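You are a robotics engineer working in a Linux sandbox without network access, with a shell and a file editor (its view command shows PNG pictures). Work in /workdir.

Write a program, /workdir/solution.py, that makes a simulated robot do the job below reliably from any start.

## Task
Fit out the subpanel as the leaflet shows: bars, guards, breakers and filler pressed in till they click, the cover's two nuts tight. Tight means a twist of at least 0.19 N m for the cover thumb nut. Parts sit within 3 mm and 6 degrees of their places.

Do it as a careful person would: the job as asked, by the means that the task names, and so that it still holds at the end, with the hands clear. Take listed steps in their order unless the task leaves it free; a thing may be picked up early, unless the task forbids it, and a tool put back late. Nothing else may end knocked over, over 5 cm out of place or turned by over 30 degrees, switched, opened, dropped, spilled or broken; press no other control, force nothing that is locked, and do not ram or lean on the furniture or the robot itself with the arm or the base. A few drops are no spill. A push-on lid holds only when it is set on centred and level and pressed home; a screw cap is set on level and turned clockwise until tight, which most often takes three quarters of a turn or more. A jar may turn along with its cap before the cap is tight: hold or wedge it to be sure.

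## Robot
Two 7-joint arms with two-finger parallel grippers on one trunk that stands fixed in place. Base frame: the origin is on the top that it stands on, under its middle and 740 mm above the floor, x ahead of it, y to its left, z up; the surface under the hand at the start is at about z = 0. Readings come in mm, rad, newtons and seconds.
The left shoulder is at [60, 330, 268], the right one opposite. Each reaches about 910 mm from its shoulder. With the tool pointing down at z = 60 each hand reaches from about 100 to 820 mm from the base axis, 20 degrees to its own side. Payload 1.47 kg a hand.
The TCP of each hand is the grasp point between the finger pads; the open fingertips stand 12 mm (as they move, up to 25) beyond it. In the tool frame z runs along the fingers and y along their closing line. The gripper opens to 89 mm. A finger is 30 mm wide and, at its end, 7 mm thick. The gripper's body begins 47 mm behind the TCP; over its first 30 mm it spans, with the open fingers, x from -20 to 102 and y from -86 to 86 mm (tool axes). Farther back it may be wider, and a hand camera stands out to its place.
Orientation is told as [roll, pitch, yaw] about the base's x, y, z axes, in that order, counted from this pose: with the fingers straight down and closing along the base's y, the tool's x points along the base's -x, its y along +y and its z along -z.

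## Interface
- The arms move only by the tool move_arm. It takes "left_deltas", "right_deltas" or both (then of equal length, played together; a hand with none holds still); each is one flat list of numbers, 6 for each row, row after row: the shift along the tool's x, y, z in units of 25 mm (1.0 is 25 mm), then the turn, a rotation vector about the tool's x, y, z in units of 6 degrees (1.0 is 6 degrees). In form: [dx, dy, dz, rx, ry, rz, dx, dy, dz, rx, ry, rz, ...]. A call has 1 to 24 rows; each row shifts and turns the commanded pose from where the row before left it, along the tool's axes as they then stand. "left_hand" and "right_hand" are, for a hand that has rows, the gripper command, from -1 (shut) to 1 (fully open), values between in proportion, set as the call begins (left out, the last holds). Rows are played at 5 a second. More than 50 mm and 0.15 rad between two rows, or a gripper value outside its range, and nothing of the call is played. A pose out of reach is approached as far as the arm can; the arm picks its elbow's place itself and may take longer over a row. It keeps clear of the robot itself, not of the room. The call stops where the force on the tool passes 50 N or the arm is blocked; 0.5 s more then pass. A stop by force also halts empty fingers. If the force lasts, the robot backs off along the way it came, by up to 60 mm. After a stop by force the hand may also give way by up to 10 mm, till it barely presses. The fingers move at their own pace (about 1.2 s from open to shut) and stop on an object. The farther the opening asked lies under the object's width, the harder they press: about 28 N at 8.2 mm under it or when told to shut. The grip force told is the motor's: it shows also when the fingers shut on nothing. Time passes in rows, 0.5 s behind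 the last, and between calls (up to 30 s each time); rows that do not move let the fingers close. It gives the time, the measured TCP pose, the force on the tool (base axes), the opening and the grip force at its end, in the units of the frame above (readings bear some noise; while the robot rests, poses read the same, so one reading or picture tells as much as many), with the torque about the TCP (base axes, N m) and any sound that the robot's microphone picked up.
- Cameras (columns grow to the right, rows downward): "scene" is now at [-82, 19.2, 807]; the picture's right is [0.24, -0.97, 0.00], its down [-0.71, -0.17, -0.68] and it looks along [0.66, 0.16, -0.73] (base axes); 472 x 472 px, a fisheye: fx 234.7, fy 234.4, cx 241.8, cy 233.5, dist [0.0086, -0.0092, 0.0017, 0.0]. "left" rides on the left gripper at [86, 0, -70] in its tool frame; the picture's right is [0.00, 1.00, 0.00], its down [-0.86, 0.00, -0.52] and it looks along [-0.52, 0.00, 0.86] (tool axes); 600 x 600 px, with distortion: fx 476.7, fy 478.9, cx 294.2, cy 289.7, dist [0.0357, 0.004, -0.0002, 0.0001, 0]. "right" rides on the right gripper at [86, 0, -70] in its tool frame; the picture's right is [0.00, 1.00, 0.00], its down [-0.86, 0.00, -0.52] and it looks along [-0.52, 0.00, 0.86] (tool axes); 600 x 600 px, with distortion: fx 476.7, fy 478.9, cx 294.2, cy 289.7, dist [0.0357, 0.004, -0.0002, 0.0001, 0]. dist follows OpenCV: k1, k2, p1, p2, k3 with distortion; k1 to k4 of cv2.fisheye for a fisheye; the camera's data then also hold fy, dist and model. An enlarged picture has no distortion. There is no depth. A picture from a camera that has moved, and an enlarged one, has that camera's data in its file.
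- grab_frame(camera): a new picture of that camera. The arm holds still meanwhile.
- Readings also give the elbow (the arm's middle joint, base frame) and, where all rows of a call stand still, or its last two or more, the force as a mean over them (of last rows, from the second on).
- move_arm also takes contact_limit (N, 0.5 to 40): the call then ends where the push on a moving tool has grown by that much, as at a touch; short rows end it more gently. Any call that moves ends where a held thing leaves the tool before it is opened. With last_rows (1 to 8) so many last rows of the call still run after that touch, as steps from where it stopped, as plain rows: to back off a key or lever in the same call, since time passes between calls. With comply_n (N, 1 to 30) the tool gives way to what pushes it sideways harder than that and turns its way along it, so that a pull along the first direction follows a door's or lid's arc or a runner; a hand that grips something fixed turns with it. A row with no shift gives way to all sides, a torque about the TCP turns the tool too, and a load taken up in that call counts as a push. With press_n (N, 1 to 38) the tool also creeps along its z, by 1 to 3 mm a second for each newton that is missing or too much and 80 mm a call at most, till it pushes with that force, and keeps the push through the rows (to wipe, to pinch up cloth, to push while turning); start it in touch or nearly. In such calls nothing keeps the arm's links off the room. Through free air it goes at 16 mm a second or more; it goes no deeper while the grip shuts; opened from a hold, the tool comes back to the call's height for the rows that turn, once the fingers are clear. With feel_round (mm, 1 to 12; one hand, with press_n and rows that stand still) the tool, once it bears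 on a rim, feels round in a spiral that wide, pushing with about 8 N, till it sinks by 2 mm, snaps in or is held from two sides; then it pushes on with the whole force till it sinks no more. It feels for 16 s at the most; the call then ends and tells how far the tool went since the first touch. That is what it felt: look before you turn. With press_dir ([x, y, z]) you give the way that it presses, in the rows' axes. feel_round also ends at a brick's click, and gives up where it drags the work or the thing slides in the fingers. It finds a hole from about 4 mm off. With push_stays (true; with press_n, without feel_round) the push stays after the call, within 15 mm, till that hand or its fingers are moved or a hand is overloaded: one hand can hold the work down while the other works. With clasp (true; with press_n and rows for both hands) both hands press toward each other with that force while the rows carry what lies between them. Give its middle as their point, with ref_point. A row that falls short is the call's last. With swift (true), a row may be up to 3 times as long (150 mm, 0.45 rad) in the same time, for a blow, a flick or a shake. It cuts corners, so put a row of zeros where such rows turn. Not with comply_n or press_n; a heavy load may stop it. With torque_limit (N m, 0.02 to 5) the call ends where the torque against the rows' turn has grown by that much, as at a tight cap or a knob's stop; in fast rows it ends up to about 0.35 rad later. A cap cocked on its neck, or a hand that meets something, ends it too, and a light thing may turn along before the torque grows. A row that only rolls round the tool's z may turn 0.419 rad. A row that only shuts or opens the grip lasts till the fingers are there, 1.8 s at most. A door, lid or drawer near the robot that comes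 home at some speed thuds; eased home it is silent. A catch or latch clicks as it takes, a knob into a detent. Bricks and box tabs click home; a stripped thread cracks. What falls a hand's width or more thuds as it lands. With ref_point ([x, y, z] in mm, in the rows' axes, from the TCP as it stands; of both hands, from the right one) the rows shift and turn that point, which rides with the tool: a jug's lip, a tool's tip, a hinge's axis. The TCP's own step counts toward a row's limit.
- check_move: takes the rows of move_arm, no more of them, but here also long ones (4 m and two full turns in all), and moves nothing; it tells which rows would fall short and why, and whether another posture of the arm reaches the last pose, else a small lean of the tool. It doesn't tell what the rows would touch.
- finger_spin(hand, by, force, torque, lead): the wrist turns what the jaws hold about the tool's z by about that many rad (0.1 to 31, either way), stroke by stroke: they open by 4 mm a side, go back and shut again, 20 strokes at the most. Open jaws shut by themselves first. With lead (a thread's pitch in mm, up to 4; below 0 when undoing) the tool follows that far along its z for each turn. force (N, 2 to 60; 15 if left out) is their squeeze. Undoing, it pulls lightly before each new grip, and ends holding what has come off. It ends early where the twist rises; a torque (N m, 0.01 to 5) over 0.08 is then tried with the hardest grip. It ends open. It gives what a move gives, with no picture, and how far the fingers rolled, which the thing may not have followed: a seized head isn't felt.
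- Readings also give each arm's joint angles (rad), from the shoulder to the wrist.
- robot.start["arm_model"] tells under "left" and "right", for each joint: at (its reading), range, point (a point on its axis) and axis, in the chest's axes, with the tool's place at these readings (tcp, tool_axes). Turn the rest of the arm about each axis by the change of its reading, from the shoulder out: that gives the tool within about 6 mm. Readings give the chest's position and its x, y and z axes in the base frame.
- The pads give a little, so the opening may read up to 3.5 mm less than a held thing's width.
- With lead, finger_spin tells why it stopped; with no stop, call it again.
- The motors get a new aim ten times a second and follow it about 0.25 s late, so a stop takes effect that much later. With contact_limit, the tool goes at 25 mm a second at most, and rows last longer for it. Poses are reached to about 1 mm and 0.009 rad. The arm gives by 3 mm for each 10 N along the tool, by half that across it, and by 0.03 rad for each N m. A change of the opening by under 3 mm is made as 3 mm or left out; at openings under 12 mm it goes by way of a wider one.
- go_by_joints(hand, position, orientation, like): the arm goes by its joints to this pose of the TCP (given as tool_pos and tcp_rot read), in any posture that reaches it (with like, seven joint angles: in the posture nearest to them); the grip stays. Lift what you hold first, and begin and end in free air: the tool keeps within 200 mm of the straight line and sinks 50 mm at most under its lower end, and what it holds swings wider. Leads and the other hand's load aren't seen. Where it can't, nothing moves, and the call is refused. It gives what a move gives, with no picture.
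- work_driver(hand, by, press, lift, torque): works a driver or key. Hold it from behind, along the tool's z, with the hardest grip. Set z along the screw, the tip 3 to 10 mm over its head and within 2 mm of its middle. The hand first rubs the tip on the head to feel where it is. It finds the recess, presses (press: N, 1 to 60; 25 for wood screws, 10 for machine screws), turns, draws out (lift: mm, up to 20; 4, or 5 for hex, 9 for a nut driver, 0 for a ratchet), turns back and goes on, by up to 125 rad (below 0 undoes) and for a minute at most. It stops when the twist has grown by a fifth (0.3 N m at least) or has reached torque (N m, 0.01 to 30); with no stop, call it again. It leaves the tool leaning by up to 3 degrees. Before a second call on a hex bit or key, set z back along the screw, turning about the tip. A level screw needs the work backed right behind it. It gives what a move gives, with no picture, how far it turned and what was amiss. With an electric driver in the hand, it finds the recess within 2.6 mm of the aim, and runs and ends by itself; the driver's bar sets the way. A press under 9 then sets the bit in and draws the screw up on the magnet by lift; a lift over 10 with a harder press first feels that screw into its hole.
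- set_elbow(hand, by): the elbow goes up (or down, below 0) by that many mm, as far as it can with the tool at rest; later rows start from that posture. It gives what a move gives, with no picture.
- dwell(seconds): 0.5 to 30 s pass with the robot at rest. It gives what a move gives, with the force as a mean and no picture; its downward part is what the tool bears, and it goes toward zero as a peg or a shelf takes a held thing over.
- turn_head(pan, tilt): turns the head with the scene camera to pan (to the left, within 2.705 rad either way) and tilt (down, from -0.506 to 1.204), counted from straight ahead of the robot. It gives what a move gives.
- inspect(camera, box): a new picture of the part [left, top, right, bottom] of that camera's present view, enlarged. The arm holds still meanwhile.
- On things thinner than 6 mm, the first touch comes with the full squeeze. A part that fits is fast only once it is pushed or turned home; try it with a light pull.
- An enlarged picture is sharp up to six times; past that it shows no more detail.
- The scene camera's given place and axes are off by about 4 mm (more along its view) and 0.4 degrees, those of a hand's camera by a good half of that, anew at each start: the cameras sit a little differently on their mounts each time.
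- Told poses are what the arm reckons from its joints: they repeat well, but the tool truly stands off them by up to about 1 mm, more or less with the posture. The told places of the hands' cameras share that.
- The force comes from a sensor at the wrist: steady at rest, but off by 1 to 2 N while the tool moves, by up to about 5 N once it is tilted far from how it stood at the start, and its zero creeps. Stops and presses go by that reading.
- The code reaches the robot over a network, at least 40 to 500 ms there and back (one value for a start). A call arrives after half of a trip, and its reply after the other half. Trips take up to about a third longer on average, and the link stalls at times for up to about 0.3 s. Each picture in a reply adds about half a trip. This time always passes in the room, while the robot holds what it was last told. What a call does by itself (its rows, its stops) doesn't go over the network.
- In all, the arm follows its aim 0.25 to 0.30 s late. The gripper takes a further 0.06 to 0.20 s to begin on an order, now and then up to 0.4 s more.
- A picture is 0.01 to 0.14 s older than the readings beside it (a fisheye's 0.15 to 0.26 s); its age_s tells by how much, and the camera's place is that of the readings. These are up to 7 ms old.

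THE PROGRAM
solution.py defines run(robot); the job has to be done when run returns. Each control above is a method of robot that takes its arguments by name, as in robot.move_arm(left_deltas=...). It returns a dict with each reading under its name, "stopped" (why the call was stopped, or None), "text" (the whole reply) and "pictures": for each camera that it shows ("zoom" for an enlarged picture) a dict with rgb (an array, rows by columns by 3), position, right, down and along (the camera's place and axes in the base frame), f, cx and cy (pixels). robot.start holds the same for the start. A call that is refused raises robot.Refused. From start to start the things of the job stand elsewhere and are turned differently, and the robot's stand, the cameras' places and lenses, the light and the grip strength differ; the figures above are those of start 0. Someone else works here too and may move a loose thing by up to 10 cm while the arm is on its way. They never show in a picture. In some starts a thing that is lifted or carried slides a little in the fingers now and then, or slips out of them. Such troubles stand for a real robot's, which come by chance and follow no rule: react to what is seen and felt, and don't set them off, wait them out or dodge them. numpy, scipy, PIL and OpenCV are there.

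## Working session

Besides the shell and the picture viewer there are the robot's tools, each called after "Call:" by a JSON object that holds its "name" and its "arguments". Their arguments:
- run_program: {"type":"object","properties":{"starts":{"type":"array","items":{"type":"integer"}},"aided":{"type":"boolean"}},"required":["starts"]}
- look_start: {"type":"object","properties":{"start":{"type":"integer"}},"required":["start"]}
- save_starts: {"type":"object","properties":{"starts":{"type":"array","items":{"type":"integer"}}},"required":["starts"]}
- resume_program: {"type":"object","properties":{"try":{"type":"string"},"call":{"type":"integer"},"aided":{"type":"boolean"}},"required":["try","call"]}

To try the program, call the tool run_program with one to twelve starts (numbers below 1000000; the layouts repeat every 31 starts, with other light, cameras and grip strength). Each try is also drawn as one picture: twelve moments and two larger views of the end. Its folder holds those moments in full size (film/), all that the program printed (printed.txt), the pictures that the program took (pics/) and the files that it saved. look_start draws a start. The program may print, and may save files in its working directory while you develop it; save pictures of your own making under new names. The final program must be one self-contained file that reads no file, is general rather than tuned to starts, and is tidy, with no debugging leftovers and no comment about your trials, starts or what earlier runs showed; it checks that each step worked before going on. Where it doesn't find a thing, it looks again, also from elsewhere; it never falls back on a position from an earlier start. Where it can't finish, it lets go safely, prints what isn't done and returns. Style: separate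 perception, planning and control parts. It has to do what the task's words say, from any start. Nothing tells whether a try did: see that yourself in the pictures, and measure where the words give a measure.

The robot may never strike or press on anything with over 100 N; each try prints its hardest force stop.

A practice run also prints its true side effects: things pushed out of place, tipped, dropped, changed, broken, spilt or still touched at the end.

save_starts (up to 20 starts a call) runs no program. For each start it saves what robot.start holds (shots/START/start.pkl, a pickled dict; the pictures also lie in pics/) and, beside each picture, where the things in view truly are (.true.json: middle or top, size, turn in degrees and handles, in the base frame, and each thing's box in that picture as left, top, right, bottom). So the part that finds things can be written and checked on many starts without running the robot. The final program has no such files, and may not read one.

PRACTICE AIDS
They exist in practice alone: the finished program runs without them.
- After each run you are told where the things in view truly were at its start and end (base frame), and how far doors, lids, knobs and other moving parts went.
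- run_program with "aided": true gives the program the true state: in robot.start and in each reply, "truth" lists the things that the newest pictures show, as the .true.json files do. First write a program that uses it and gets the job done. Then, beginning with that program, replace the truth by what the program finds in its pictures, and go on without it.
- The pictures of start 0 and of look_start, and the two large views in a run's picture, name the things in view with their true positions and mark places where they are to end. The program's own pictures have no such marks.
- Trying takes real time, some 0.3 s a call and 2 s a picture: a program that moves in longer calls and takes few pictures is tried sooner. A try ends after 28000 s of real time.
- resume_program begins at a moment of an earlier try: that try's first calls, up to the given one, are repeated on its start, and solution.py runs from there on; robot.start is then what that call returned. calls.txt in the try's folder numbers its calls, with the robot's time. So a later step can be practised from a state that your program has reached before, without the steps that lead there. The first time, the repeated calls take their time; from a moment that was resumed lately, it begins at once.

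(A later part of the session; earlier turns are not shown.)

```bash
cd /workdir; cat src/c_matching.py src/d_scene.py
```

```text
# =============================================================================
# Perception, part 1: pictures, and matching shapes to their edges
# =============================================================================


def fill(image, points, value=1):
    """Paints the convex hull of these points."""
    cv2.fillConvexPoly(image, cv2.convexHull(np.rint(np.clip(points, -3e4, 3e4) * 8).astype(np.int32)), value, shift=3)


def widen(image, by):
    """Spreads the highest values of an image by so many pixels; below 0, the lowest."""
    size = 2 * round(abs(by)) + 1
    disc = cv2.getStructuringElement(cv2.MORPH_ELLIPSE, (size, size))
    return (cv2.dilate if by > 0 else cv2.erode)(image.astype(np.uint8) if image.dtype == bool else image, disc)


class View:
    """An undistorted picture, with the camera's pose as the robot tells it."""

    def __init__(self, picture, camera="", blockers=()):
        self.camera, self.rgb, self.f = camera, np.asarray(picture["rgb"]), picture["f"]
        self.centre = np.array([picture["cx"], picture["cy"]])
        self.size = len(self.rgb[0]), len(self.rgb)
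        axes = np.array([picture["right"], picture["down"], picture["along"]]).T
        self.told = pose(picture["position"], Rotation.from_matrix(axes).as_matrix())
        self.pose = self.told
        self.blockers = list(blockers)  # (shape, pose) of known things that may hide others
        self.tone = cv2.GaussianBlur(np.sqrt(self.rgb.astype(np.float32) / 255), (0, 0), 0.7)

    def pixels(self, points):
        """Pixels of points in the camera's frame."""
        return points[..., :2] / np.maximum(points[..., 2:], 1.0) * self.f + self.centre

    def project(self, points):
        return self.pixels(apply(inverse(self.pose), points))

    def ground(self, pixels, height=0.0):
        """Where the rays of these pixels meet a level plane."""
        rays = (np.asarray(pixels, float) - self.centre) / self.f
        rays = np.concatenate([rays, np.ones_like(rays[..., :1])], -1) @ self.pose[:3, :3].T
        return self.pose[:3, 3] + rays * (height - self.pose[2, 3]) / np.minimum(rays[..., 2:], -0.02)

    def inside(self, pixels, margin=2):
        return ((pixels > margin) & (pixels < np.subtract(self.size, 1 + margin))).all(-1)

    def blocked(self, points, grow=1.0):
        hidden = np.zeros(len(points), bool)
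        for shape, T in self.blockers:
            back = inverse(T)
            hidden |= shape.hides(apply(back, self.pose[:3, 3]), apply(back, points), grow)
        return hidden

    def outline(self, solids, T, grow=0):
        """The pixels that these solids cover, and so many more all round."""
        mask = np.zeros(self.size[::-1], np.uint8)
        for solid in solids:
            fill(mask, self.project(apply(T, solid)))
        return widen(mask, grow) > 0

    def sample(self, pixels, image=None):
        image = self.tone if image is None else image
        rows = pixels.reshape(len(pixels), -1, 2).astype(np.float32)
        values = cv2.remap(image, rows, None, cv2.INTER_LINEAR, borderMode=cv2.BORDER_REPLICATE)
        return values.reshape(pixels.shape[:-1] + image.shape[2:])


class Edges:
    """The picture's edges that run beside the visible edge pieces of a shape."""

    def __init__(self, view, shape, T, reach):
        """T is the shape's pose in the camera's frame; reach is how far to look, in mm."""
        index = shape.visible(inverse(T)[:3, 3])
        middle, half = apply(T, shape.middle[index]), shape.half[index] @ T[:3, :3].T
        at = view.pixels(middle)
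        run = view.pixels(middle + 0.8 * half) - at
        keep = view.inside(at, 4) & (middle[:, 2] > 30) & (norm(run) > 1.0)
        keep[keep] = ~view.blocked(apply(view.pose, middle[keep]))
        self.view, self.index, self.points = view, index[keep], shape.middle[index[keep]]
        self.at, self.across = at[keep], unit(run[keep])[:, ::-1] * (1, -1)
        self.pixel = middle[keep, 2] / view.f  # mm for each pixel
        self.weight = np.minimum(1, norm(run[keep]) * self.pixel / 2.5)
        self.offset, self.strength = np.zeros((2, len(self.at), 1))
        if len(self.at):
            self._find_peaks(run[keep], reach)

    def _find_peaks(self, run, reach):
        count = int(np.clip(2 * reach / np.median(self.pixel), 8, 160))
        steps = np.arange(-count - 2, count + 3) / 2
        along = np.linspace(-1, 1, 7)[:, None] * run[:, None, None]
        profile = self.view.sample(self.at[:, None, None] + steps[:, None, None] * self.across[:, None, None] + along)
        profile = profile.mean(2)
        slope = norm(profile[:, 2:] - profile[:, :-2])
        before, here, after = slope[:, :-2], slope[:, 1:-1], slope[:, 2:]
        peak = (here > before) & (here >= after)
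        offset = steps[2:-2] + 0.25 * (after - before) / np.maximum(2 * here - before - after, 1e-6)
        strength = np.where(peak, here ** 2 / (here ** 2 + 0.015 ** 2), 0) * (0.75 + 0.25 * here / (here + 0.05))
        best = np.argsort(-strength, axis=1)[:, :4 + count // 8]
        self.offset = np.take_along_axis(np.where(peak, offset, 0), best, 1) * self.pixel[:, None]
        self.strength = np.take_along_axis(strength, best, 1)

    def moved(self, T):
        """How far each piece moves across itself, in mm, if the shape has this pose instead."""
        return ((self.view.pixels(apply(T, self.points)) - self.at) * self.across).sum(1) * self.pixel

    def likeness(self, moved, blur):
        """For pieces moved by so much: how well they lie on each of the edges found."""
        width = np.hypot(blur, 0.55 * self.pixel).reshape((-1,) + (1,) * moved.ndim)
        spread = (len(self.at),) + (1,) * (moved.ndim - 1) + (self.offset.shape[1],)
        gap = (moved[..., None] - self.offset.reshape(spread)) / width
        return self.strength.reshape(spread) * np.exp(-0.5 * gap ** 2)


class Match:
    """Finds the numbers x for which shapes lie best on the edges of pictures.

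    Each term is (view, shape, place); place(x) is the shape's pose in that view's camera.
    """

    def __init__(self, terms, spread, start=None):
        self.terms, self.spread = terms, np.asarray(spread, float)
        self.x = np.zeros(len(spread)) if start is None else np.array(start, float)
        self.support = self.seen = 0.0
        self.doubt = self.spread.copy()

    def _measure(self, reach):
        self.edges = [Edges(view, shape, place(self.x), reach) for view, shape, place in self.terms]
        steps = np.diag(self.spread * 1e-3)
        self.slopes = [np.stack([e.moved(place(self.x + step)) * 1e3 for step in steps], 1)
                       for e, (_, _, place) in zip(self.edges, self.terms)]
        return sum(len(e.at) for e in self.edges) >= 4

    def search(self, reach, tries=1500):
        """Look for the best fit among all that move the edges by up to about reach mm."""
        if not self._measure(reach):
            return self
        rng = np.random.default_rng(0)
        slopes = np.vstack(self.slopes)
        values, axes = np.linalg.eigh(slopes.T @ slopes / len(slopes))
        scale = np.sqrt(np.maximum(values, 1e-9))
        grid = np.linspace(-reach, reach, 161)
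        rows = np.arange(len(slopes))[:, None]
        best, width = np.zeros((1, len(self.x))), reach / 2.5
        while width > 0.15:
            table = np.vstack([e.weight[:, None] * e.likeness(np.tile(grid, (len(e.at), 1)), 0.15 + width / 4).max(2)
                               for e in self.edges])
            table[:, (0, -1)] = 0
            jitter = rng.standard_normal((tries, len(self.x))) * np.minimum(1, width / scale)
            trials = np.vstack([best, best[np.arange(tries) % len(best)] + jitter @ axes.T])
            cells = np.clip(np.rint((slopes @ trials.T / reach + 1) * 80), 0, 160).astype(int)
            score = table[rows, cells].mean(0) - 0.002 * ((trials + self.x / self.spread) ** 2).sum(1)
            best, width = trials[np.argsort(-score)[:40]], width * 0.6
        self.x = self.x + best[0] * self.spread
        return self

    def refine(self, blurs=(0.5, 0.3, 0.15)):
        """Settle on the nearest edges; support then tells what share of the pieces lie on one."""
        for blur in blurs:
            if not self._measure(4 * blur + 1):
                self.support = self.seen = 0.0
                return self
            step = np.zeros(len(self.x))
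            for _ in range(6):
                normal, pull = np.eye(len(step)), -self.x / self.spread
                for e, slopes in zip(self.edges, self.slopes):
                    like = e.likeness(slopes @ step, blur)
                    like *= (e.weight / (like.sum(1) + 0.1) / (0.3 ** 2 + e.pixel ** 2))[:, None]
                    normal += slopes.T @ (slopes * like.sum(1)[:, None])
                    pull = pull + slopes.T @ (like * e.offset).sum(1)
                step = np.linalg.solve(normal, pull)
            self.x = self.x + step * self.spread
        self.doubt = np.sqrt(np.diag(np.linalg.inv(normal))) * self.spread
        self.fits = [e.likeness(slopes @ step, 0.3).max(1, initial=0) for e, slopes in zip(self.edges, self.slopes)]
        self.seen = sum(e.weight.sum() for e in self.edges)
        self.support = sum(e.weight @ fit for e, fit in zip(self.edges, self.fits)) / self.seen
        return self



# =============================================================================
# Perception, part 2: which things lie where on the mat
# =============================================================================

TINTS = np.array([[1 / 3, 1 / 3, 1 / 3], [-0.85, 1, -0.15], [0, 1, -1]], np.float32).T  # lightness, green, yellow

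# How each paint differs from the mat beside it, and by how much that varies, in the tints above
PAINTS = {
    "dark": ((-0.55, -0.17, -0.19), (0.25, 0.05, 0.08)),
    "steel": ((-0.4, -0.17, -0.2), (0.4, 0.05, 0.08)),
    "grey": ((0.45, -0.16, -0.21), (0.2, 0.05, 0.07)),
    "white": ((0.62, -0.16, -0.17), (0.25, 0.05, 0.07)),
    "silver": ((0.45, -0.14, -0.19), (0.4, 0.07, 0.08)),
    "brass": ((0.05, -0.24, 0.47), (0.4, 0.07, 0.14)),
    "yellow": ((0.1, -0.14, 0.85), (0.35, 0.06, 0.27)),
    "blue": ((-0.1, 0.08, -0.66), (0.3, 0.12, 0.15)),
    "red": ((-0.25, -0.85, -0.1), (0.3, 0.2, 0.1)),
}
MAT = np.array([4.5, 0.09, 0.31])  # roughly: each camera's own figure is found from here


def paint_cost(paint, colour, trust_in_light=1.0):
    middle, spread = PAINTS[paint]
    return float(((colour - middle) / spread) ** 2 @ (trust_in_light, 1, 1))


def first(entry):
    return entry[0]


class Thing:
    def __init__(self, kind, T, loose=True, sharpness=0.0):
        self.kind, self.pose, self.loose = kind, T, loose
        self.sharpness = sharpness  # pixels for each mm in the picture that gave its pose

    @property
    def middle(self):
        return apply(self.pose, self.kind.middle)


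class Finder:
    """Explains what a picture shows against the mat, by the outlines, edges and colours of things."""

    def __init__(self, view, mat):
        self.view = view
        colour = np.log(cv2.GaussianBlur(view.rgb.astype(np.float32), (0, 0), 0.8) + 8) @ TINTS
        some = colour[::4, ::4].reshape(-1, 3)
        for _ in range(5):
            alike = (np.abs(some - mat) < (9, 0.07, 0.14)).all(1)
            if alike.mean() > 0.15:
                mat = np.median(some[alike], 0)
        self.mat, self.colour = mat, colour - mat
        self.bare = np.hypot(self.colour[..., 1] / 0.085, self.colour[..., 2] / 0.17) < 1
        self.hidden = np.pad(np.zeros(np.subtract(self.bare.shape, 4), bool), 2, constant_values=True)
        for shape, T in view.blockers:
            self.hidden |= view.outline(shape.solids, T, 5)
        self.bare &= ~self.hidden
        self.filled = np.where(self.bare, -1, ~self.hidden).astype(np.float32)  # 1: a thing, -1: the mat, 0: can't tell

    def scale(self, point):
        """Pixels for each mm at this point."""
        return self.view.f / max(apply(inverse(self.view.pose), point)[2], 50)

    def explain(self, thing, margin=3.0):
        covered = self.view.outline(thing.kind.shape.solids, thing.pose, 1 + margin * self.scale(thing.middle))
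        self.filled[covered & (self.filled > 0)] = 0

    def guesses(self, kind, rest, at, yaws=None):
        """(score, pose) of the two ways in which a thing near this pixel would fill its outline best."""
        view, height = self.view, apply(rest, kind.middle)[2]
        spot = view.ground(at, height)
        cell = max(1.4, kind.radius / 24) * self.scale(spot)
        half = 48 if kind.radius > 25 else 24
        grid = np.mgrid[-half:half, -half:half].T * cell + at
        window = view.sample(grid, cv2.blur(self.filled, (math.ceil(cell),) * 2)) * view.inside(grid, 0)
        spectrum = cv2.dft(window.astype(np.float32))
        if yaws is None:
            yaws = np.arange(0, 2 * math.pi / (kind.repeat if rest[2, 2] > 0.9 else 1) - 1e-3, 10 * DEG)
        solids, scores, poses, reach = kind.shape.solids[:8], [], [], round(0.45 * half)
        corners, ends = apply(rest, np.vstack(solids)), np.cumsum([len(solid) for solid in solids])[:-1]
        for yaw in yaws:
            inside = np.zeros(window.shape, np.uint8)
            for outline in np.split((view.project(apply(flat(*spot[:2], yaw), corners)) - at) / cell + half, ends):
                fill(inside, outline)
            kernel = (1.5 * inside - 0.5 * widen(inside, 3)).astype(np.float32)
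            score = cv2.idft(cv2.mulSpectrums(spectrum, cv2.dft(kernel), 0, conjB=True), flags=cv2.DFT_SCALE | cv2.DFT_REAL_OUTPUT)
            _, best, _, where = cv2.minMaxLoc(np.roll(score, reach, (0, 1))[:2 * reach + 1, :2 * reach + 1])
            scores.append(best / max(np.abs(kernel).sum(), 1))
            poses.append(flat(*view.ground(at + (np.array(where) - reach) * cell, height)[:2], yaw) @ rest)
        peaks = np.nonzero((scores >= np.roll(scores, 1)) & (scores >= np.roll(scores, -1)))[0]
        return sorted(((scores[k], poses[k]) for k in peaks), key=first, reverse=True)[:2]

    def shares(self, kind, T):
        """What share of a thing's outline shows something, shows the mat, and spills over its border."""
        view, scale = self.view, self.scale(apply(T, kind.middle))
        inside = view.outline(kind.shape.solids, T)
        core = widen(inside, -1 - 0.7 * scale) > 0
        ring = (widen(inside, 2 + 3.5 * scale) > 0) & (widen(inside, 1 + 1.2 * scale) == 0)
        in_view = view.inside(view.project(apply(T, kind.shape.middle))).mean()
        if not core.any() or not ring.any():
            return 0.0, 0.0, 0.0
        return in_view * (self.filled[core] > 0).mean(), in_view * self.bare[core].mean(), (self.filled[ring] > 0).mean()

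    def colours(self, kind, T):
        """The colour that each paint of a thing shows, against the mat round it."""
        view = self.view
        labels = np.zeros(view.size[::-1], np.uint8)
        far = [-norm(apply(T, solid.mean(0)) - view.pose[:3, 3]) for solid in kind.shape.solids]
        for k in np.argsort(far):
            fill(labels, view.project(apply(T, kind.shape.solids[k])), 1 + kind.paints.index(kind.paints[k]))
        near = (widen(labels, 12) > 0) & self.bare
        light = np.percentile(self.colour[near, 0], 70) if near.any() else 0.0
        areas = {paint: (widen(labels == 1 + kind.paints.index(paint), -1) > 0) & (self.filled != 0) for paint in set(kind.paints)}
        return {paint: np.median(self.colour[area], 0) - (light, 0, 0) for paint, area in areas.items() if area.sum() >= 6}

    def discord(self, kind, T):
        """How badly the colours suit such a thing."""
        return min(20.0, sum(min(paint_cost(paint, colour), 14) for paint, colour in self.colours(kind, T).items()))

    def rate(self, kind, T, reach=4.0):
        """Fits a thing that rests on the table near this pose; gives (merit, thing)."""
        T, match = fit_on_table([self.view], kind, T, reach)
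        shown, bare, spill = self.shares(kind, T)
        merit = match.support - 2 * bare - 0.7 * spill - 0.02 * self.discord(kind, T) - 2 * max(0, 0.7 - shown)
        return merit, Thing(kind, T, sharpness=self.scale(apply(T, kind.middle)))

    def identify(self, at, kinds, likely=(), most=6):
        """(merit, thing) for what lies at this pixel, or None. likely: (kind, rest number) pairs besides the usual."""
        around = tuple(slice(max(0, int(k) - 3), int(k) + 4) for k in at[::-1])
        colour = np.median(self.colour[around], (0, 1))
        kinds = [kind for kind in kinds if min(paint_cost(paint, colour, 0.2) for paint in kind.paints) < 20]
        ways = [(kind, number) for kind in kinds for number in range(len(kind.rests))]
        rated = []
        for odd in (False, True):
            guesses = [(score, kind, T) for kind, number in ways if odd == (number >= kind.usual and (kind, number) not in likely)
                       for score, T in self.guesses(kind, kind.rests[number], at) if score > 0.4]
            guesses = [(score - 0.01 * self.discord(kind, T), kind, T) for score, kind, T in sorted(guesses, key=first, reverse=True)[:4 * most]]
            guesses.sort(key=first, reverse=True)
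            for score, kind, T in guesses[:most]:
                if score > guesses[0][0] - 0.15:
                    merit, thing = self.rate(kind, T)
                    rated.append((merit - 0.12 * odd, thing))
            if rated and max(map(first, rated)) > 0.3:
                break
        return max(rated, key=first, default=None)


def fit_on_table(views, kind, T, reach=0.0):
    """The pose, slid and turned on the table, in which a thing lies best on the pictures' edges."""
    middle = apply(T, kind.middle)
    start = shift(-middle[0], -middle[1]) @ T

    def placed(x):
        return flat(middle[0] + x[0], middle[1] + x[1], x[2]) @ start
    size = max(reach, 2.0)
    match = Match([(view, kind.shape, lambda x, back=inverse(view.pose): back @ placed(x)) for view in views],
                  (size, size, size / kind.radius if kind.repeat < 24 or abs(T[2, 2]) < 0.9 else 1e-4))
    if reach:
        match.search(reach, 500)
    return placed(match.refine().x), match


CELL = 2.0
CORNER = np.array([-200.0, -900.0])
CELLS = np.mgrid[:500, :1000].transpose(1, 2, 0) * CELL + CORNER  # the x and y of each cell of the maps


def cells(points):
    """The index into the maps of the cells under these points."""
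    index = np.rint((np.asarray(points)[..., :2] - CORNER) / CELL).astype(int)
    return np.clip(index[..., 0], 0, 499), np.clip(index[..., 1], 0, 999)


def stamp(grid, points, value=1):
    fill(grid, ((np.asarray(points)[:, :2] - CORNER) / CELL)[:, ::-1], value)


def blobs(mask):
    """(area in square mm, mask) of each connected patch of a map."""
    count, labels, stats, _ = cv2.connectedComponentsWithStats(mask.astype(np.uint8))
    return [(stats[k, cv2.CC_STAT_AREA] * CELL ** 2, labels == k) for k in range(1, count)]


class World:
    """What is known of the table: its things, where the mat was seen, and what is there but unexplained."""

    def __init__(self, columns):
        self.things, self.box, self.mats = list(columns), None, {}
        self.clear, self.strange, self.table = np.zeros((3,) + CELLS.shape[:2], bool)

    def of_kind(self, kind):
        return [thing for thing in self.things if thing.kind is kind and thing.loose]

    def read(self, view):
        """Notes where a picture shows the mat, and gives its finder."""
        finder = Finder(view, self.mats.get(view.camera, MAT))
        self.mats[view.camera] = finder.mat
        self.clear |= self._spread(view, finder.bare) > 0.9
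        solid = [patch for area, patch in blobs(widen(self.clear, -5)) if area > 6000]
        if solid:
            table = np.zeros(self.table.shape, np.uint8)
            stamp(table, CELLS[np.any(solid, 0)])
            self.table = widen(table, 5) > 0
        return finder

    @staticmethod
    def _spread(view, image):
        """An image of the picture's size, laid out on the table."""
        pixels = view.project(np.dstack([CELLS, np.zeros(CELLS.shape[:2])]))
        return view.sample(pixels, image.astype(np.float32)) * view.inside(pixels)

    def prepare(self, finder, but=None):
        """Leaves in a finder only what is on the table and is not a known thing; gives each pixel's place."""
        view = finder.view
        ground = view.ground(np.mgrid[:view.size[0], :view.size[1]].T)
        finder.filled[~self.table[cells(ground)]] = 0
        for thing in self.things:
            if thing is not but:
                finder.explain(thing, 3 if thing.kind in PARTS + [BOX, COVER] else 12)
        return ground

    @staticmethod
    def _seeds(finder, ground, thinnest, area=True):
        """(pixel, radius in mm) of the thickest unexplained patches, one after the other."""
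        view = finder.view
        size = ((ground - view.pose[:3, 3]) @ view.pose[:3, 2]) / view.f
        todo = (area & (size < 2.5)).astype(np.uint8)
        for _ in range(40):
            todo[finder.filled <= 0] = 0
            _, radius, _, at = cv2.minMaxLoc((cv2.distanceTransform(todo, cv2.DIST_L2, 3) * size).astype(np.float32))
            if radius < thinnest:
                return
            yield np.array(at, float), radius
            cv2.circle(todo, at, round(max(1.6 * radius, 14) / size[at[::-1]]), 0, -1)

    def find_large(self, kind, finders, near=None):
        """Looks for the box, the cover or (near a given pose) the leaflet; adds it if it is found."""
        guesses, yaws = [], None if near is None else heading(near[:, 0]) + np.arange(-10, 11, 5) * DEG
        for finder in finders:
            seeds = [at for at, _ in itertools.islice(self._seeds(finder, self.prepare(finder), 25), 6)]
            for at in seeds if near is None else [finder.view.project(apply(near, kind.middle))]:
                if finder.view.inside(at, -200):
                    guesses += [(score, T, finder) for score, T in finder.guesses(kind, kind.rests[0], at, yaws)[:1]]
        rated = []
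        for _, rough, finder in sorted(guesses, key=first, reverse=True)[:3]:
            for _, T in finder.guesses(kind, kind.rests[0], finder.view.project(apply(rough, kind.middle)), yaws):
                T, match = fit_on_table([finder.view], kind, fit_on_table([finder.view], kind, T, 20)[0], 4)
                _, bare, spill = finder.shares(kind, T)
                rated.append((match.support - 2 * bare - 0.3 * spill, Thing(kind, T, loose=kind is COVER)))
        merit, thing = max(rated, key=first, default=(0, None))
        if merit < 0.15:
            return None
        self.things.append(thing)
        return thing

    def station(self, points):
        """Which points lie where this job's parts belong: beside the box and not at the next job."""
        return apply(inverse(self.box.pose), points)[..., 0] < 380

    def update(self, finder):
        """Forgets the things that a picture shows to be gone, and adds those that it shows anew."""
        view = finder.view
        for thing in [thing for thing in self.things if thing.loose]:
            shown, bare, _ = finder.shares(thing.kind, thing.pose)
            if bare > 0.3:
                self.things.remove(thing)
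            elif shown > 0.7 and finder.scale(thing.middle) > 1.2 * thing.sharpness:
                T, match = fit_on_table([view], thing.kind, thing.pose, 5)
                if match.support > 0.35:
                    thing.pose, thing.sharpness = T, finder.scale(thing.middle)
        ground = self.prepare(finder)
        for at, radius in self._seeds(finder, ground, 4, self.station(ground)):
            patch = cv2.circle(np.zeros(finder.bare.shape, np.uint8), at.astype(int), round(55 * finder.scale(view.ground(at))), 1, -1)
            labels = cv2.connectedComponents(patch & (finder.filled > 0))[1]
            cut_off = (widen(labels == labels[int(at[1]), int(at[0])], 2) & finder.hidden).any()
            found = None if cut_off or radius > 50 else finder.identify(at, PARTS)
            if found and found[0] > 0.1:
                self.things.append(found[1])
                finder.explain(found[1])
        shown = self._spread(view, ~finder.hidden) > 0.9
        self.strange[shown] = (widen(widen(self._spread(view, finder.filled) > 0.9, -2), 2) > 0)[shown]
```

```bash
cd /workdir; cat src/e_kinematics.py src/f_planner.py
```

```text
# =============================================================================
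# Planning, part 1: the arms' kinematics
# =============================================================================

FINGERS_DOWN = np.diag([-1.0, 1.0, -1.0])  # the tool's axes at zero roll, pitch and yaw


def tool_pose(position, angles):
    return pose(position, Rotation.from_euler("xyz", angles).as_matrix() @ FINGERS_DOWN)


def tool_angles(T):
    return Rotation.from_matrix(T[:3, :3] @ FINGERS_DOWN).as_euler("xyz")


class Kinematics:
    def __init__(self, start, side):
        model, chest = start["arm_model"][side], np.array(start["chest position"])
        self.zero = np.array(model["at"])
        self.low, self.high = np.array(model["range"]).T + [[0.06], [-0.06]]
        self.points, self.axes = np.array(model["point"]) + chest, unit(np.array(model["axis"]))
        self.tool = pose(np.array(model["tcp"]) + chest, Rotation.from_matrix(np.transpose(model["tool_axes"])).as_matrix())
        self.base, self.sense = self.points[0, :2], np.sign(self.axes[0, 2])
        self.cross = np.array([np.cross(np.eye(3), axis) for axis in self.axes])

    def forward(self, joints):
        """Tool poses, and each joint's point and axis, for rows of joint angles."""
        angles = np.atleast_2d(joints) - self.zero
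        rotation, offset = np.tile(np.eye(3), (len(angles), 1, 1)), np.zeros((len(angles), 3))
        points, axes = [], []
        for angle, point, axis, cross in zip(angles.T[..., None, None], self.points, self.axes, self.cross):
            points.append(rotation @ point + offset)
            axes.append(rotation @ axis)
            rotation = rotation @ (np.eye(3) + np.sin(angle) * cross + (1 - np.cos(angle)) * (cross @ cross))
            offset = points[-1] - rotation @ point
        tools = np.tile(np.eye(4), (len(angles), 1, 1))
        tools[:, :3, :3], tools[:, :3, 3] = rotation @ self.tool[:3, :3], rotation @ self.tool[:3, 3] + offset
        return tools, np.stack(points, 1), np.stack(axes, 1)

    def upright_posture(self, goals):
        """A first guess with the elbow up and the arm in one plane."""
        wrist = goals[:, :2, 3] - 250 * goals[:, :2, 2] - self.base
        swing = np.arctan2(wrist[:, 1], wrist[:, 0])
        yaw = np.arctan2(goals[:, 1, 0] + goals[:, 0, 1], goals[:, 0, 0] - goals[:, 1, 1])
        joints = np.tile([0, 0.2, 0, 1.9, 0, 1.05, 0], (len(goals), 1))
        joints[:, 0], joints[:, 6] = self.sense * swing, -self.sense * wrap(yaw - swing)
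        return joints

    def solve(self, goals, seeds=None, rounds=40, elbow_up=True):
        """Joint angles for tool poses, and whether they reach them."""
        goals = np.reshape(goals, (-1, 4, 4))
        joints = self.upright_posture(goals) if seeds is None else np.broadcast_to(seeds, (len(goals), 7))
        for left in range(rounds, -1, -1):
            tools, points, axes = self.forward(joints)
            twist = Rotation.from_matrix(goals[:, :3, :3] @ tools[:, :3, :3].transpose(0, 2, 1)).as_rotvec()
            error = np.hstack([(goals[:, :3, 3] - tools[:, :3, 3]) / 300, twist])
            if not left:
                return joints, norm(error) < 0.002
            slopes = np.concatenate([np.cross(axes, tools[:, None, :3, 3] - points) / 300, axes], 2)
            solver = slopes @ np.linalg.inv(slopes.transpose(0, 2, 1) @ slopes + 1e-3 * np.eye(6))
            drift = joints * [0, 0, -0.4, 0, 0, 0, 0] * (elbow_up and left > 8)
            step = drift + np.einsum("nij,nj->ni", solver, error - np.einsum("nij,ni->nj", slopes, drift))
            step *= np.minimum(1, 0.35 / np.maximum(np.abs(step).max(1, keepdims=True), 1e-9))
            joints = np.clip(joints + step, self.low, self.high)



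# =============================================================================
# Planning, part 2: room for the gripper, grips, places to turn a part over, routes
# =============================================================================

Move = namedtuple("Move", "side grip opening goal final")  # goal: the thing's pose when it is let go
Route = namedtuple("Route", "lift waypoints")  # straight up to lift, then by the joints through (pose, joints)


@functools.cache
def gripper_points(*widths):
    """Points on the fingers, and on the rest of the gripper, at these openings."""
    return (surface([solid for width in widths for solid in fingers(width)], 5),
            surface([solid for width in widths for solid in hand(width)], 12))


@functools.cache
def skin(kind):
    return surface(kind.shape.solids, 10)


class Relief:
    """The height of whatever stands on each cell of the table."""

    def __init__(self, world, but=None):
        self.height = np.zeros(world.clear.shape, np.float32)
        layers = []
        for thing in world.things:
            for solid in thing.kind.shape.solids if thing is not but else ():
                corners = apply(thing.pose, solid)
                top = corners[:, 2].max()
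                if thing.kind in (LEAFLET, MAST):  # these slant
                    cloud = (corners[:, None] + np.linspace(0, 1, 60)[:, None, None, None] * (corners - corners[:, None])).reshape(-1, 3)
                    layers += [(z, cloud[cloud[:, 2] > z - 15]) for z in np.arange(top, 0, -15)]
                else:
                    layers.append((top, corners))
        for top, corners in sorted(layers, key=first):
            stamp(self.height, corners, float(top))
        for area, patch in blobs(world.strange):
            self.height[patch] = np.maximum(self.height[patch], 280 if area > 25000 else 100 if area > 6000 else 75 if area > 900 else 20)
        self.widened = {}

    def over(self, points, margin):
        """How high each point is over everything within margin mm of it sideways."""
        if margin not in self.widened:
            self.widened[margin] = widen(self.height, margin / CELL)
        return points[..., 2] - self.widened[margin][cells(points)]

    def room(self, tools, widths, sideways=2):
        """For each tool pose: how far the gripper could sink before it comes too near something."""
        tips, body = gripper_points(*widths)
        return np.concatenate([np.minimum(self.over(apply_each(some, tips), sideways).min(1) - 2,
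                                          self.over(apply_each(some, body), sideways + 4).min(1) - 6)
                               for some in np.array_split(tools, 1 + len(tools) // 400)])


@functools.cache
def all_grips(kind):
    """Every way to pinch such a thing: arrays of tool poses, widths, firmness and a number for each direction."""
    tools, widths, firmness, family = [], [], [], []
    weight = np.mean([solid.mean(0) for solid in kind.shape.solids[:4]], 0) if kind.radius < 55 else kind.middle
    for (axis, solid), angle in itertools.product(kind.pinches, np.arange(48) * 7.5 * DEG):
        low, high, across = solid.min(0), solid.max(0), np.eye(3)[axis]
        middle, width = (low + high) / 2, high[axis] - low[axis]
        if width > WIDEST - 10:
            continue
        face = np.stack(np.meshgrid(*[[0] if k == axis else np.arange(-half + 1.5, half - 1, 1.5)
                                      for k, half in enumerate((high - low) / 2)]), -1).reshape(-1, 3)
        ahead = apply(turn(across, angle), np.roll(across, 1))
        aside = np.cross(across, ahead)
        u, v, centre = face @ aside, face @ ahead, (weight - middle) @ np.transpose([aside, ahead])
        offsets, depths = np.arange(-45, 46, 2.5), v.min() + np.arange(3, 36, 1.5)
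        beside, within = (np.abs(u - offsets[:, None]) < PAD - 1) * 1.0, (v < depths[:, None]).T * 1.0
        count = np.maximum(beside @ within, 1e-3)
        lever = np.hypot(beside * u @ within / count - centre[0], beside * v @ within / count - centre[1])
        firm = np.log(np.minimum(count * 2.25, 300) / 300) - lever / 80
        i, j = np.nonzero(count * 2.25 > 40)
        for s in SIDES:
            some = np.tile(pose(rotation=np.transpose([s * aside, s * across, ahead])), (len(i), 1, 1)).astype(np.float32)
            some[:, :3, 3] = middle + offsets[i, None] * aside + (depths[j, None] - fingertip(width)) * ahead
            family.append(np.full(len(i), len(tools)))
            tools.append(some)
            widths.append(np.full(len(i), width))
            firmness.append(firm[i, j])
    return [np.concatenate(values) for values in (tools, widths, firmness, family)]


def lowest_point(T, grips, widths):
    """How high over the table the gripper's lowest corner is, for grips on a thing in this pose."""
    heights = np.zeros(len(grips))
    for width in np.unique(widths):
        corners = np.vstack(fingers(width) + [solid + (0, 0, 3) for solid in hand(min(width + 14, WIDEST))])
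        up = T[2] @ grips[widths == width]
        heights[widths == width] = (up[:, :3] @ corners[ConvexHull(corners).vertices].T).min(1) + up[:, 3]
    return heights


def fits_round(kind, T, grip, opening):
    """Whether the open gripper slides down past a thing in this pose, and then shuts on the right faces."""
    outside = apply(grip.tool, np.vstack(gripper_points(opening)))
    nearly_shut = apply(grip.tool, gripper_points(grip.width + 6)[0])
    return not (kind.shape.hides(1e5 * T[2, :3], outside, 2.5).any() or kind.shape.holds(nearly_shut, 2.0).any())


class Planner:
    def __init__(self, start, world):
        self.world, self.arms = world, {side: Kinematics(start, side) for side in ("left", "right")}
        self.refused = []  # (side, tool pose) that the robot would not or could not take

    # ---- reach

    def link_room(self, side, joints, relief):
        """How far the forearm and the wrist could sink."""
        tools, points, axes = self.arms[side].forward(joints)
        back = axes[:, 4] * np.sign(((points[:, 3] - points[:, 4]) * axes[:, 4]).sum(1))[:, None]
        forearm = points[:, 4, None] + np.arange(0, 301, 50)[:, None] * back[:, None]
        wrist = tools[:, None, :3, 3] - np.arange(165, 260, 45)[:, None] * tools[:, None, :3, 2]
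        return np.minimum(relief.over(forearm, 56).min(1) - 62, relief.over(wrist, 46).min(1) - 52)

    def clear_of_feet(self, tools):
        """Whether the robot lets the gripper come so near to the feet of its arms."""
        points = apply_each(tools, np.vstack(fingers(WIDEST) + hand(WIDEST)[:2]))
        return np.all([(norm(points[..., :2] - arm.base) > np.where(points[..., 2] < 60, 72, 62)).all(1) for arm in self.arms.values()], 0)

    def reach(self, side, tools, relief, rise=70):
        """Joint angles for tool poses, and how awkward each is: infinite if the arm can't go there and rise from there."""
        arm, tools = self.arms[side], np.reshape(tools, (-1, 4, 4))
        best, least = np.zeros((len(tools), 7)), np.full(len(tools), np.inf)
        possible = (norm(tools[:, :2, 3] - 150 * tools[:, :2, 2] - arm.base) < 760) & self.clear_of_feet(tools)
        for elbow, wrist in ((0, 0), (0, 0.9), (0, -0.9), (0.9, 0.6), (-0.9, -0.6)):
            todo = np.nonzero(np.isinf(least) & possible)[0]
            if not len(todo):
                break
            seeds = arm.upright_posture(tools[todo]) + (-0.7 * elbow, -abs(elbow), elbow, abs(elbow), wrist, 0, -0.6 * elbow)
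            joints, low_ok = arm.solve(tools[todo], seeds, 30, not elbow)
            above, high_ok = arm.solve(raised(tools[todo], rise), joints, 8, False)
            spare = np.minimum(joints - arm.low, arm.high - joints).min(1)
            bent = np.minimum(np.abs(joints[:, 5]), np.abs(above[:, 5]))
            good = low_ok & high_ok & (np.abs(above - joints).max(1) < 0.8) & (spare > 0.01) & (self.link_room(side, joints, relief) > 0)
            cost = 3 * (np.maximum(0, 0.4 - bent) + np.maximum(0, 0.3 - spare) + np.maximum(0, 0.9 - joints[:, 3]))
            best[todo], least[todo] = joints, np.where(good, cost, np.inf)
        for other, T in self.refused:
            alike = (norm(tools[:, :3, 3] - T[:3, 3]) < 40) & (np.abs(tools[:, :3, :3] - T[:3, :3]).max((1, 2)) < 0.1)
            least[alike & (other == side)] = np.inf
        return best, least

    def viewpoints(self, side, point, distance, joints, tilts=(0.0, 0.35, 0.6)):
        """Tool poses from which the hand's camera looks at a point, the handiest first."""
        relief, tools, costs = Relief(self.world), [], []
        for tilt, yaw in itertools.product(tilts, np.arange(12) * 30 * DEG):
            tool = hanging((0, 0, 0), yaw, 0.5434 - tilt)
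            camera = tool @ CAMERA
            tools.append(pose(point - distance * camera[:3, 2] - camera[:3, 3]) @ tool)
            costs.append(2 * (tilt - tilts[0]) ** 2)
        tools = np.array(tools)
        postures, awkward = self.reach(side, tools, relief, 20)
        costs = costs + awkward + 0.1 * norm(postures - joints)
        eyes = (tools @ CAMERA)[:, None, :3, 3]
        in_sight = relief.over(point + np.linspace(0.3, 1, 30)[:, None] * (eyes - point), 30).min(1) > 0
        costs = np.where(relief.room(tools, (WIDEST,), 12) > 15, costs + 3 * ~in_sight, np.inf)
        return [tools[k] for k in np.argsort(costs) if np.isfinite(costs[k])]

    def nearest_sides(self, point):
        return sorted(self.arms, key=lambda side: norm(point[:2] - self.arms[side].base) - 250 * (side == "left"))

    # ---- routes

    def route(self, side, tool, joints, goal, width, load=None, but=None):
        """A way from a pose to somewhere straight over the goal; load: points of what is held, in the tool's frame."""
        relief, arm, width = Relief(self.world, but), self.arms[side], 10 * math.ceil(width / 10) - 1
        cloud = np.vstack(gripper_points(width) + (() if load is None else (load,)))

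        def headroom(postures):
            points = apply_each(arm.forward(postures)[0], cloud)
            return np.minimum(relief.over(points, 14).min(1) - 15, self.link_room(side, postures, relief) - 5)

        def free(a, b):
            room = headroom(np.linspace(a, b, 4 + int(np.abs(b - a).max() / 0.05)))
            return room.min() >= min(0, room[0], room[-1]) - 1

        def lifted(T, height):
            return raised(T, max(0, height - apply(T, cloud)[:, 2].min()))

        def clear_height(T):
            points = apply(T, cloud)
            return min(130, points[:, 2].min() - relief.over(points, 14).min() + 20)

        target, awkward = self.reach(side, goal, relief, 20)
        for height in (55, 90, 125, 180, 250, 320) if np.isfinite(awkward[0]) else ():
            start, end = lifted(tool, max(height, clear_height(tool))), lifted(goal, max(height, clear_height(goal)))
            (a, b), ok = arm.solve([start, end], [joints, target[0]], 12, False)
            if start[2, 3] < tool[2, 3] + 1:
                start, a, ok[0] = tool, joints, True
            if not ok.all():
                continue
            detours = [] if height < 125 else [
                np.array([(1 - share) * a[0] + share * b[0], shoulder, 0, elbow, 0, 1.0, (1 - roll) * a[6] + roll * b[6]])
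                for shoulder, elbow in ((0.0, 2.0), (-0.3, 2.0), (0.1, 1.5)) for share, roll in ((0.5, 0.5), (0, 0), (1, 1), (0, 1), (1, 0))]
            for path in [[a, b]] + [[a, via, b] for via in detours]:
                if all(free(p, q) for p, q in zip(path, path[1:])):
                    stages = np.vstack([np.linspace(p, q, 2 + int(np.abs(q - p)[:6].max() / 0.9))[1:] for p, q in zip(path, path[1:])])
                    return Route(start, list(zip(list(arm.forward(stages)[0][:-1]) + [end], stages)))
        return None

    # ---- moves

    def final_moves(self, kind, T, step, relief):
        """Grips that take a part from where it lies straight to its seat, the best first."""
        seat, found = self.world.box.pose @ step.seat, []
        twins = kind.twins[:len(kind.twins) // 2] if kind is NUT else kind.twins
        grips = [(twin, grip, number) for number, grip in enumerate(step.grips) for twin in twins]
        picks = np.array([T @ twin @ grip.tool for twin, grip, _ in grips])
        sets = np.array([seat @ grip.tool for grip in step.grips])
        width = step.grips[0].width
        crowded = relief.over(apply_each(sets, gripper_points(width)[1]), 4).min(1) < 2
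        for extra, side in itertools.product((14, 8), self.arms):
            opening = max(width + extra, 18)
            usable = np.nonzero(relief.room(picks, (width, opening), 4 if extra > 8 else 2) > 0)[0]
            if len(usable):
                before, pick_cost = self.reach(side, picks[usable], relief)
                after, set_cost = self.reach(side, sets, relief)
                for k, posture, cost in zip(usable, before, pick_cost):
                    twin, grip, number = grips[k]
                    cost += set_cost[number] + 0.08 * norm(after[number] - posture) + norm(grip.tool[:2, 3]) / 40
                    if np.isfinite(cost) and not crowded[number]:
                        move = Move(side, Grip(twin @ grip.tool, width), opening, seat @ inverse(twin), True)
                        found.append((cost + (extra < 14) + 0.5 * (side == "right"), move))
        return [move for _, move in sorted(found, key=first)]

    def pickable(self, kind, T, rest, relief):
        """(cost, side, grip, opening) for grips that can take a thing where it lies and set it down in this rest."""
        tools, widths, firmness, family = all_grips(kind)
        at_pick, at_rest = T[2] @ tools, rest[2] @ tools
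        keep = np.nonzero((at_pick[:, 2] < 0.01) & (at_rest[:, 2] < 0.01) & (np.abs(at_pick[:, 1]) < 0.6) & (np.abs(at_rest[:, 1]) < 0.1))[0]
        spare = np.minimum(*(lowest_point(P, tools[keep], widths[keep]) for P in (T, rest)))
        keep, spare = keep[spare > 2.5], spare[spare > 2.5]
        costs = -firmness[keep] - 0.05 * np.minimum(spare, 8) + 0.25 * (2 + at_pick[keep, 2] + at_rest[keep, 2]) ** 2
        found = []
        for number in np.unique(family[keep]):
            order = np.nonzero(family[keep] == number)[0]
            order = order[np.argsort(costs[order])]
            order = order[np.unique(np.floor(tools[keep[order], :3, 3] / 6), axis=0, return_index=True)[1]]
            order = order[np.argsort(costs[order])][:25]
            width = float(widths[keep[order[0]]])
            for extra in (14, 8):
                opening = min(width + extra, WIDEST)
                roomy = order[relief.room(T @ tools[keep[order]], (width, opening), 4 if extra > 8 else 2) > 0]
                grips = ((k, Grip(pose(tools[keep[k], :3, 3], Rotation.from_matrix(tools[keep[k], :3, :3]).as_matrix()), width)) for k in roomy[:12])
                good = next(((k, grip) for k, grip in grips if all(fits_round(kind, P, grip, opening) for P in (T, rest))), None)
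                if good:
                    found.append((costs[good[0]] + 0.4 * (extra < 14), good[1], opening))
                    break
        options = []
        for side in self.arms if found else ():
            _, awkward = self.reach(side, [T @ grip.tool for _, grip, _ in found], relief)
            options += [(cost + 0.5 * more + 0.6 * (side == "right"), side, grip, opening)
                        for (cost, grip, opening), more in zip(found, awkward) if np.isfinite(more)]
        return sorted(options, key=first)

    def places(self, side, kind, rest, grip, opening, near, relief):
        """Poses in this rest, on bare mat, in which the held thing can be set down; the best first."""
        world, base = self.world, self.arms[side].base
        held = rest @ grip.tool
        footprint = norm(apply(rest, kind.shape.corners)[:, :2]).max()
        bare = (world.clear | (relief.height == 0) & ~world.strange & (norm(CELLS - near[:2]) < kind.radius)) & (relief.height == 0)
        free = cv2.distanceTransform((widen(widen(bare, 2), -2) & world.table).astype(np.uint8), cv2.DIST_L2, 5)[::8, ::8] * CELL - footprint
        spots = np.dstack([CELLS[::8, ::8], np.zeros(free.shape)])
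        distance = norm(spots[..., :2] - base)
        usable = (free > 15) & (distance > 200) & (distance < 720) & world.station(spots)
        usable &= widen(world.table, -(footprint + 35) / CELL)[::8, ::8] > 0
        spots, free, distance = spots[usable], free[usable], distance[usable]
        costs = (norm(spots - near) + norm(spots - world.box.pose[:3, 3])) / 700 + np.maximum(0, 45 - free) / 30 + np.maximum(0, distance - 600) / 150
        yaws = np.arange(24) * 15 * DEG
        costs = costs[:, None] + np.zeros(len(yaws))
        if held[2, 2] > -0.75:  # a tool that lies nearly level has to point away from the shoulder
            turned = np.abs(wrap(heading(held[:3, 2]) + yaws - np.arctan2(*(spots[:, :2] - base).T[::-1])[:, None]))
            costs += np.where((turned < 110 * DEG) & (distance[:, None] > 330), np.maximum(0, 520 - distance[:, None]) / 150, np.inf)
        order = np.argsort(costs, None)[:np.isfinite(costs).sum()]
        for batch in np.array_split(order, 1 + len(order) // 500) if len(order) else ():
            i, j = np.unravel_index(batch, costs.shape)
            goals = np.array([flat(*spots[a, :2], yaws[b]) for a, b in zip(i, j)]) @ rest
            roomy = np.nonzero(relief.room(goals @ grip.tool, (grip.width, opening), 8) > 0)[0]
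            if len(roomy):
                _, awkward = self.reach(side, goals[roomy] @ grip.tool, relief)
                for k in np.argsort(costs[i, j][roomy] + awkward)[:np.isfinite(awkward).sum()]:
                    yield goals[roomy[k]]

    def moves(self, thing, step):
        """First moves of the ways to bring a part to its seat, the shortest ways first."""
        kind, relief = thing.kind, Relief(self.world, thing)
        failures = Counter()  # how often a rest has led nowhere with so many moves left

        @functools.cache
        def options(key):
            T = np.reshape(key, (4, 4))
            found = [(cost + 0.3 * (number > 0) + 0.3 * (number == kind.rest_of(T)), number, *way)
                     for number, rest in enumerate(kind.rests) for cost, *way in self.pickable(kind, T, rest, relief)[:6]]
            return sorted(found, key=first)

        def search(T, left):
            if not left:
                yield from self.final_moves(kind, T, step, relief)
                return
            patience = 24 if left == 1 else 3
            for _, number, side, grip, opening in options(tuple(T.flat)):
                tried, places = [], self.places(side, kind, kind.rests[number], grip, opening, apply(T, kind.middle), relief)
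                for goal in places if failures[number, left] < patience else ():
                    if failures[number, left] >= patience or len(tried) >= patience / 2:
                        break
                    if all(norm(goal[:3, 3] - other[:3, 3]) > 80 or np.abs(goal - other)[:3, :3].max() > 0.4 for other in tried):
                        tried.append(goal)
                        if next(search(goal, left - 1), None):
                            yield Move(side, grip, opening, goal, False)
                        else:
                            failures[number, left] += 1

        for detours in range(4):
            yield from search(thing.pose, detours)
```

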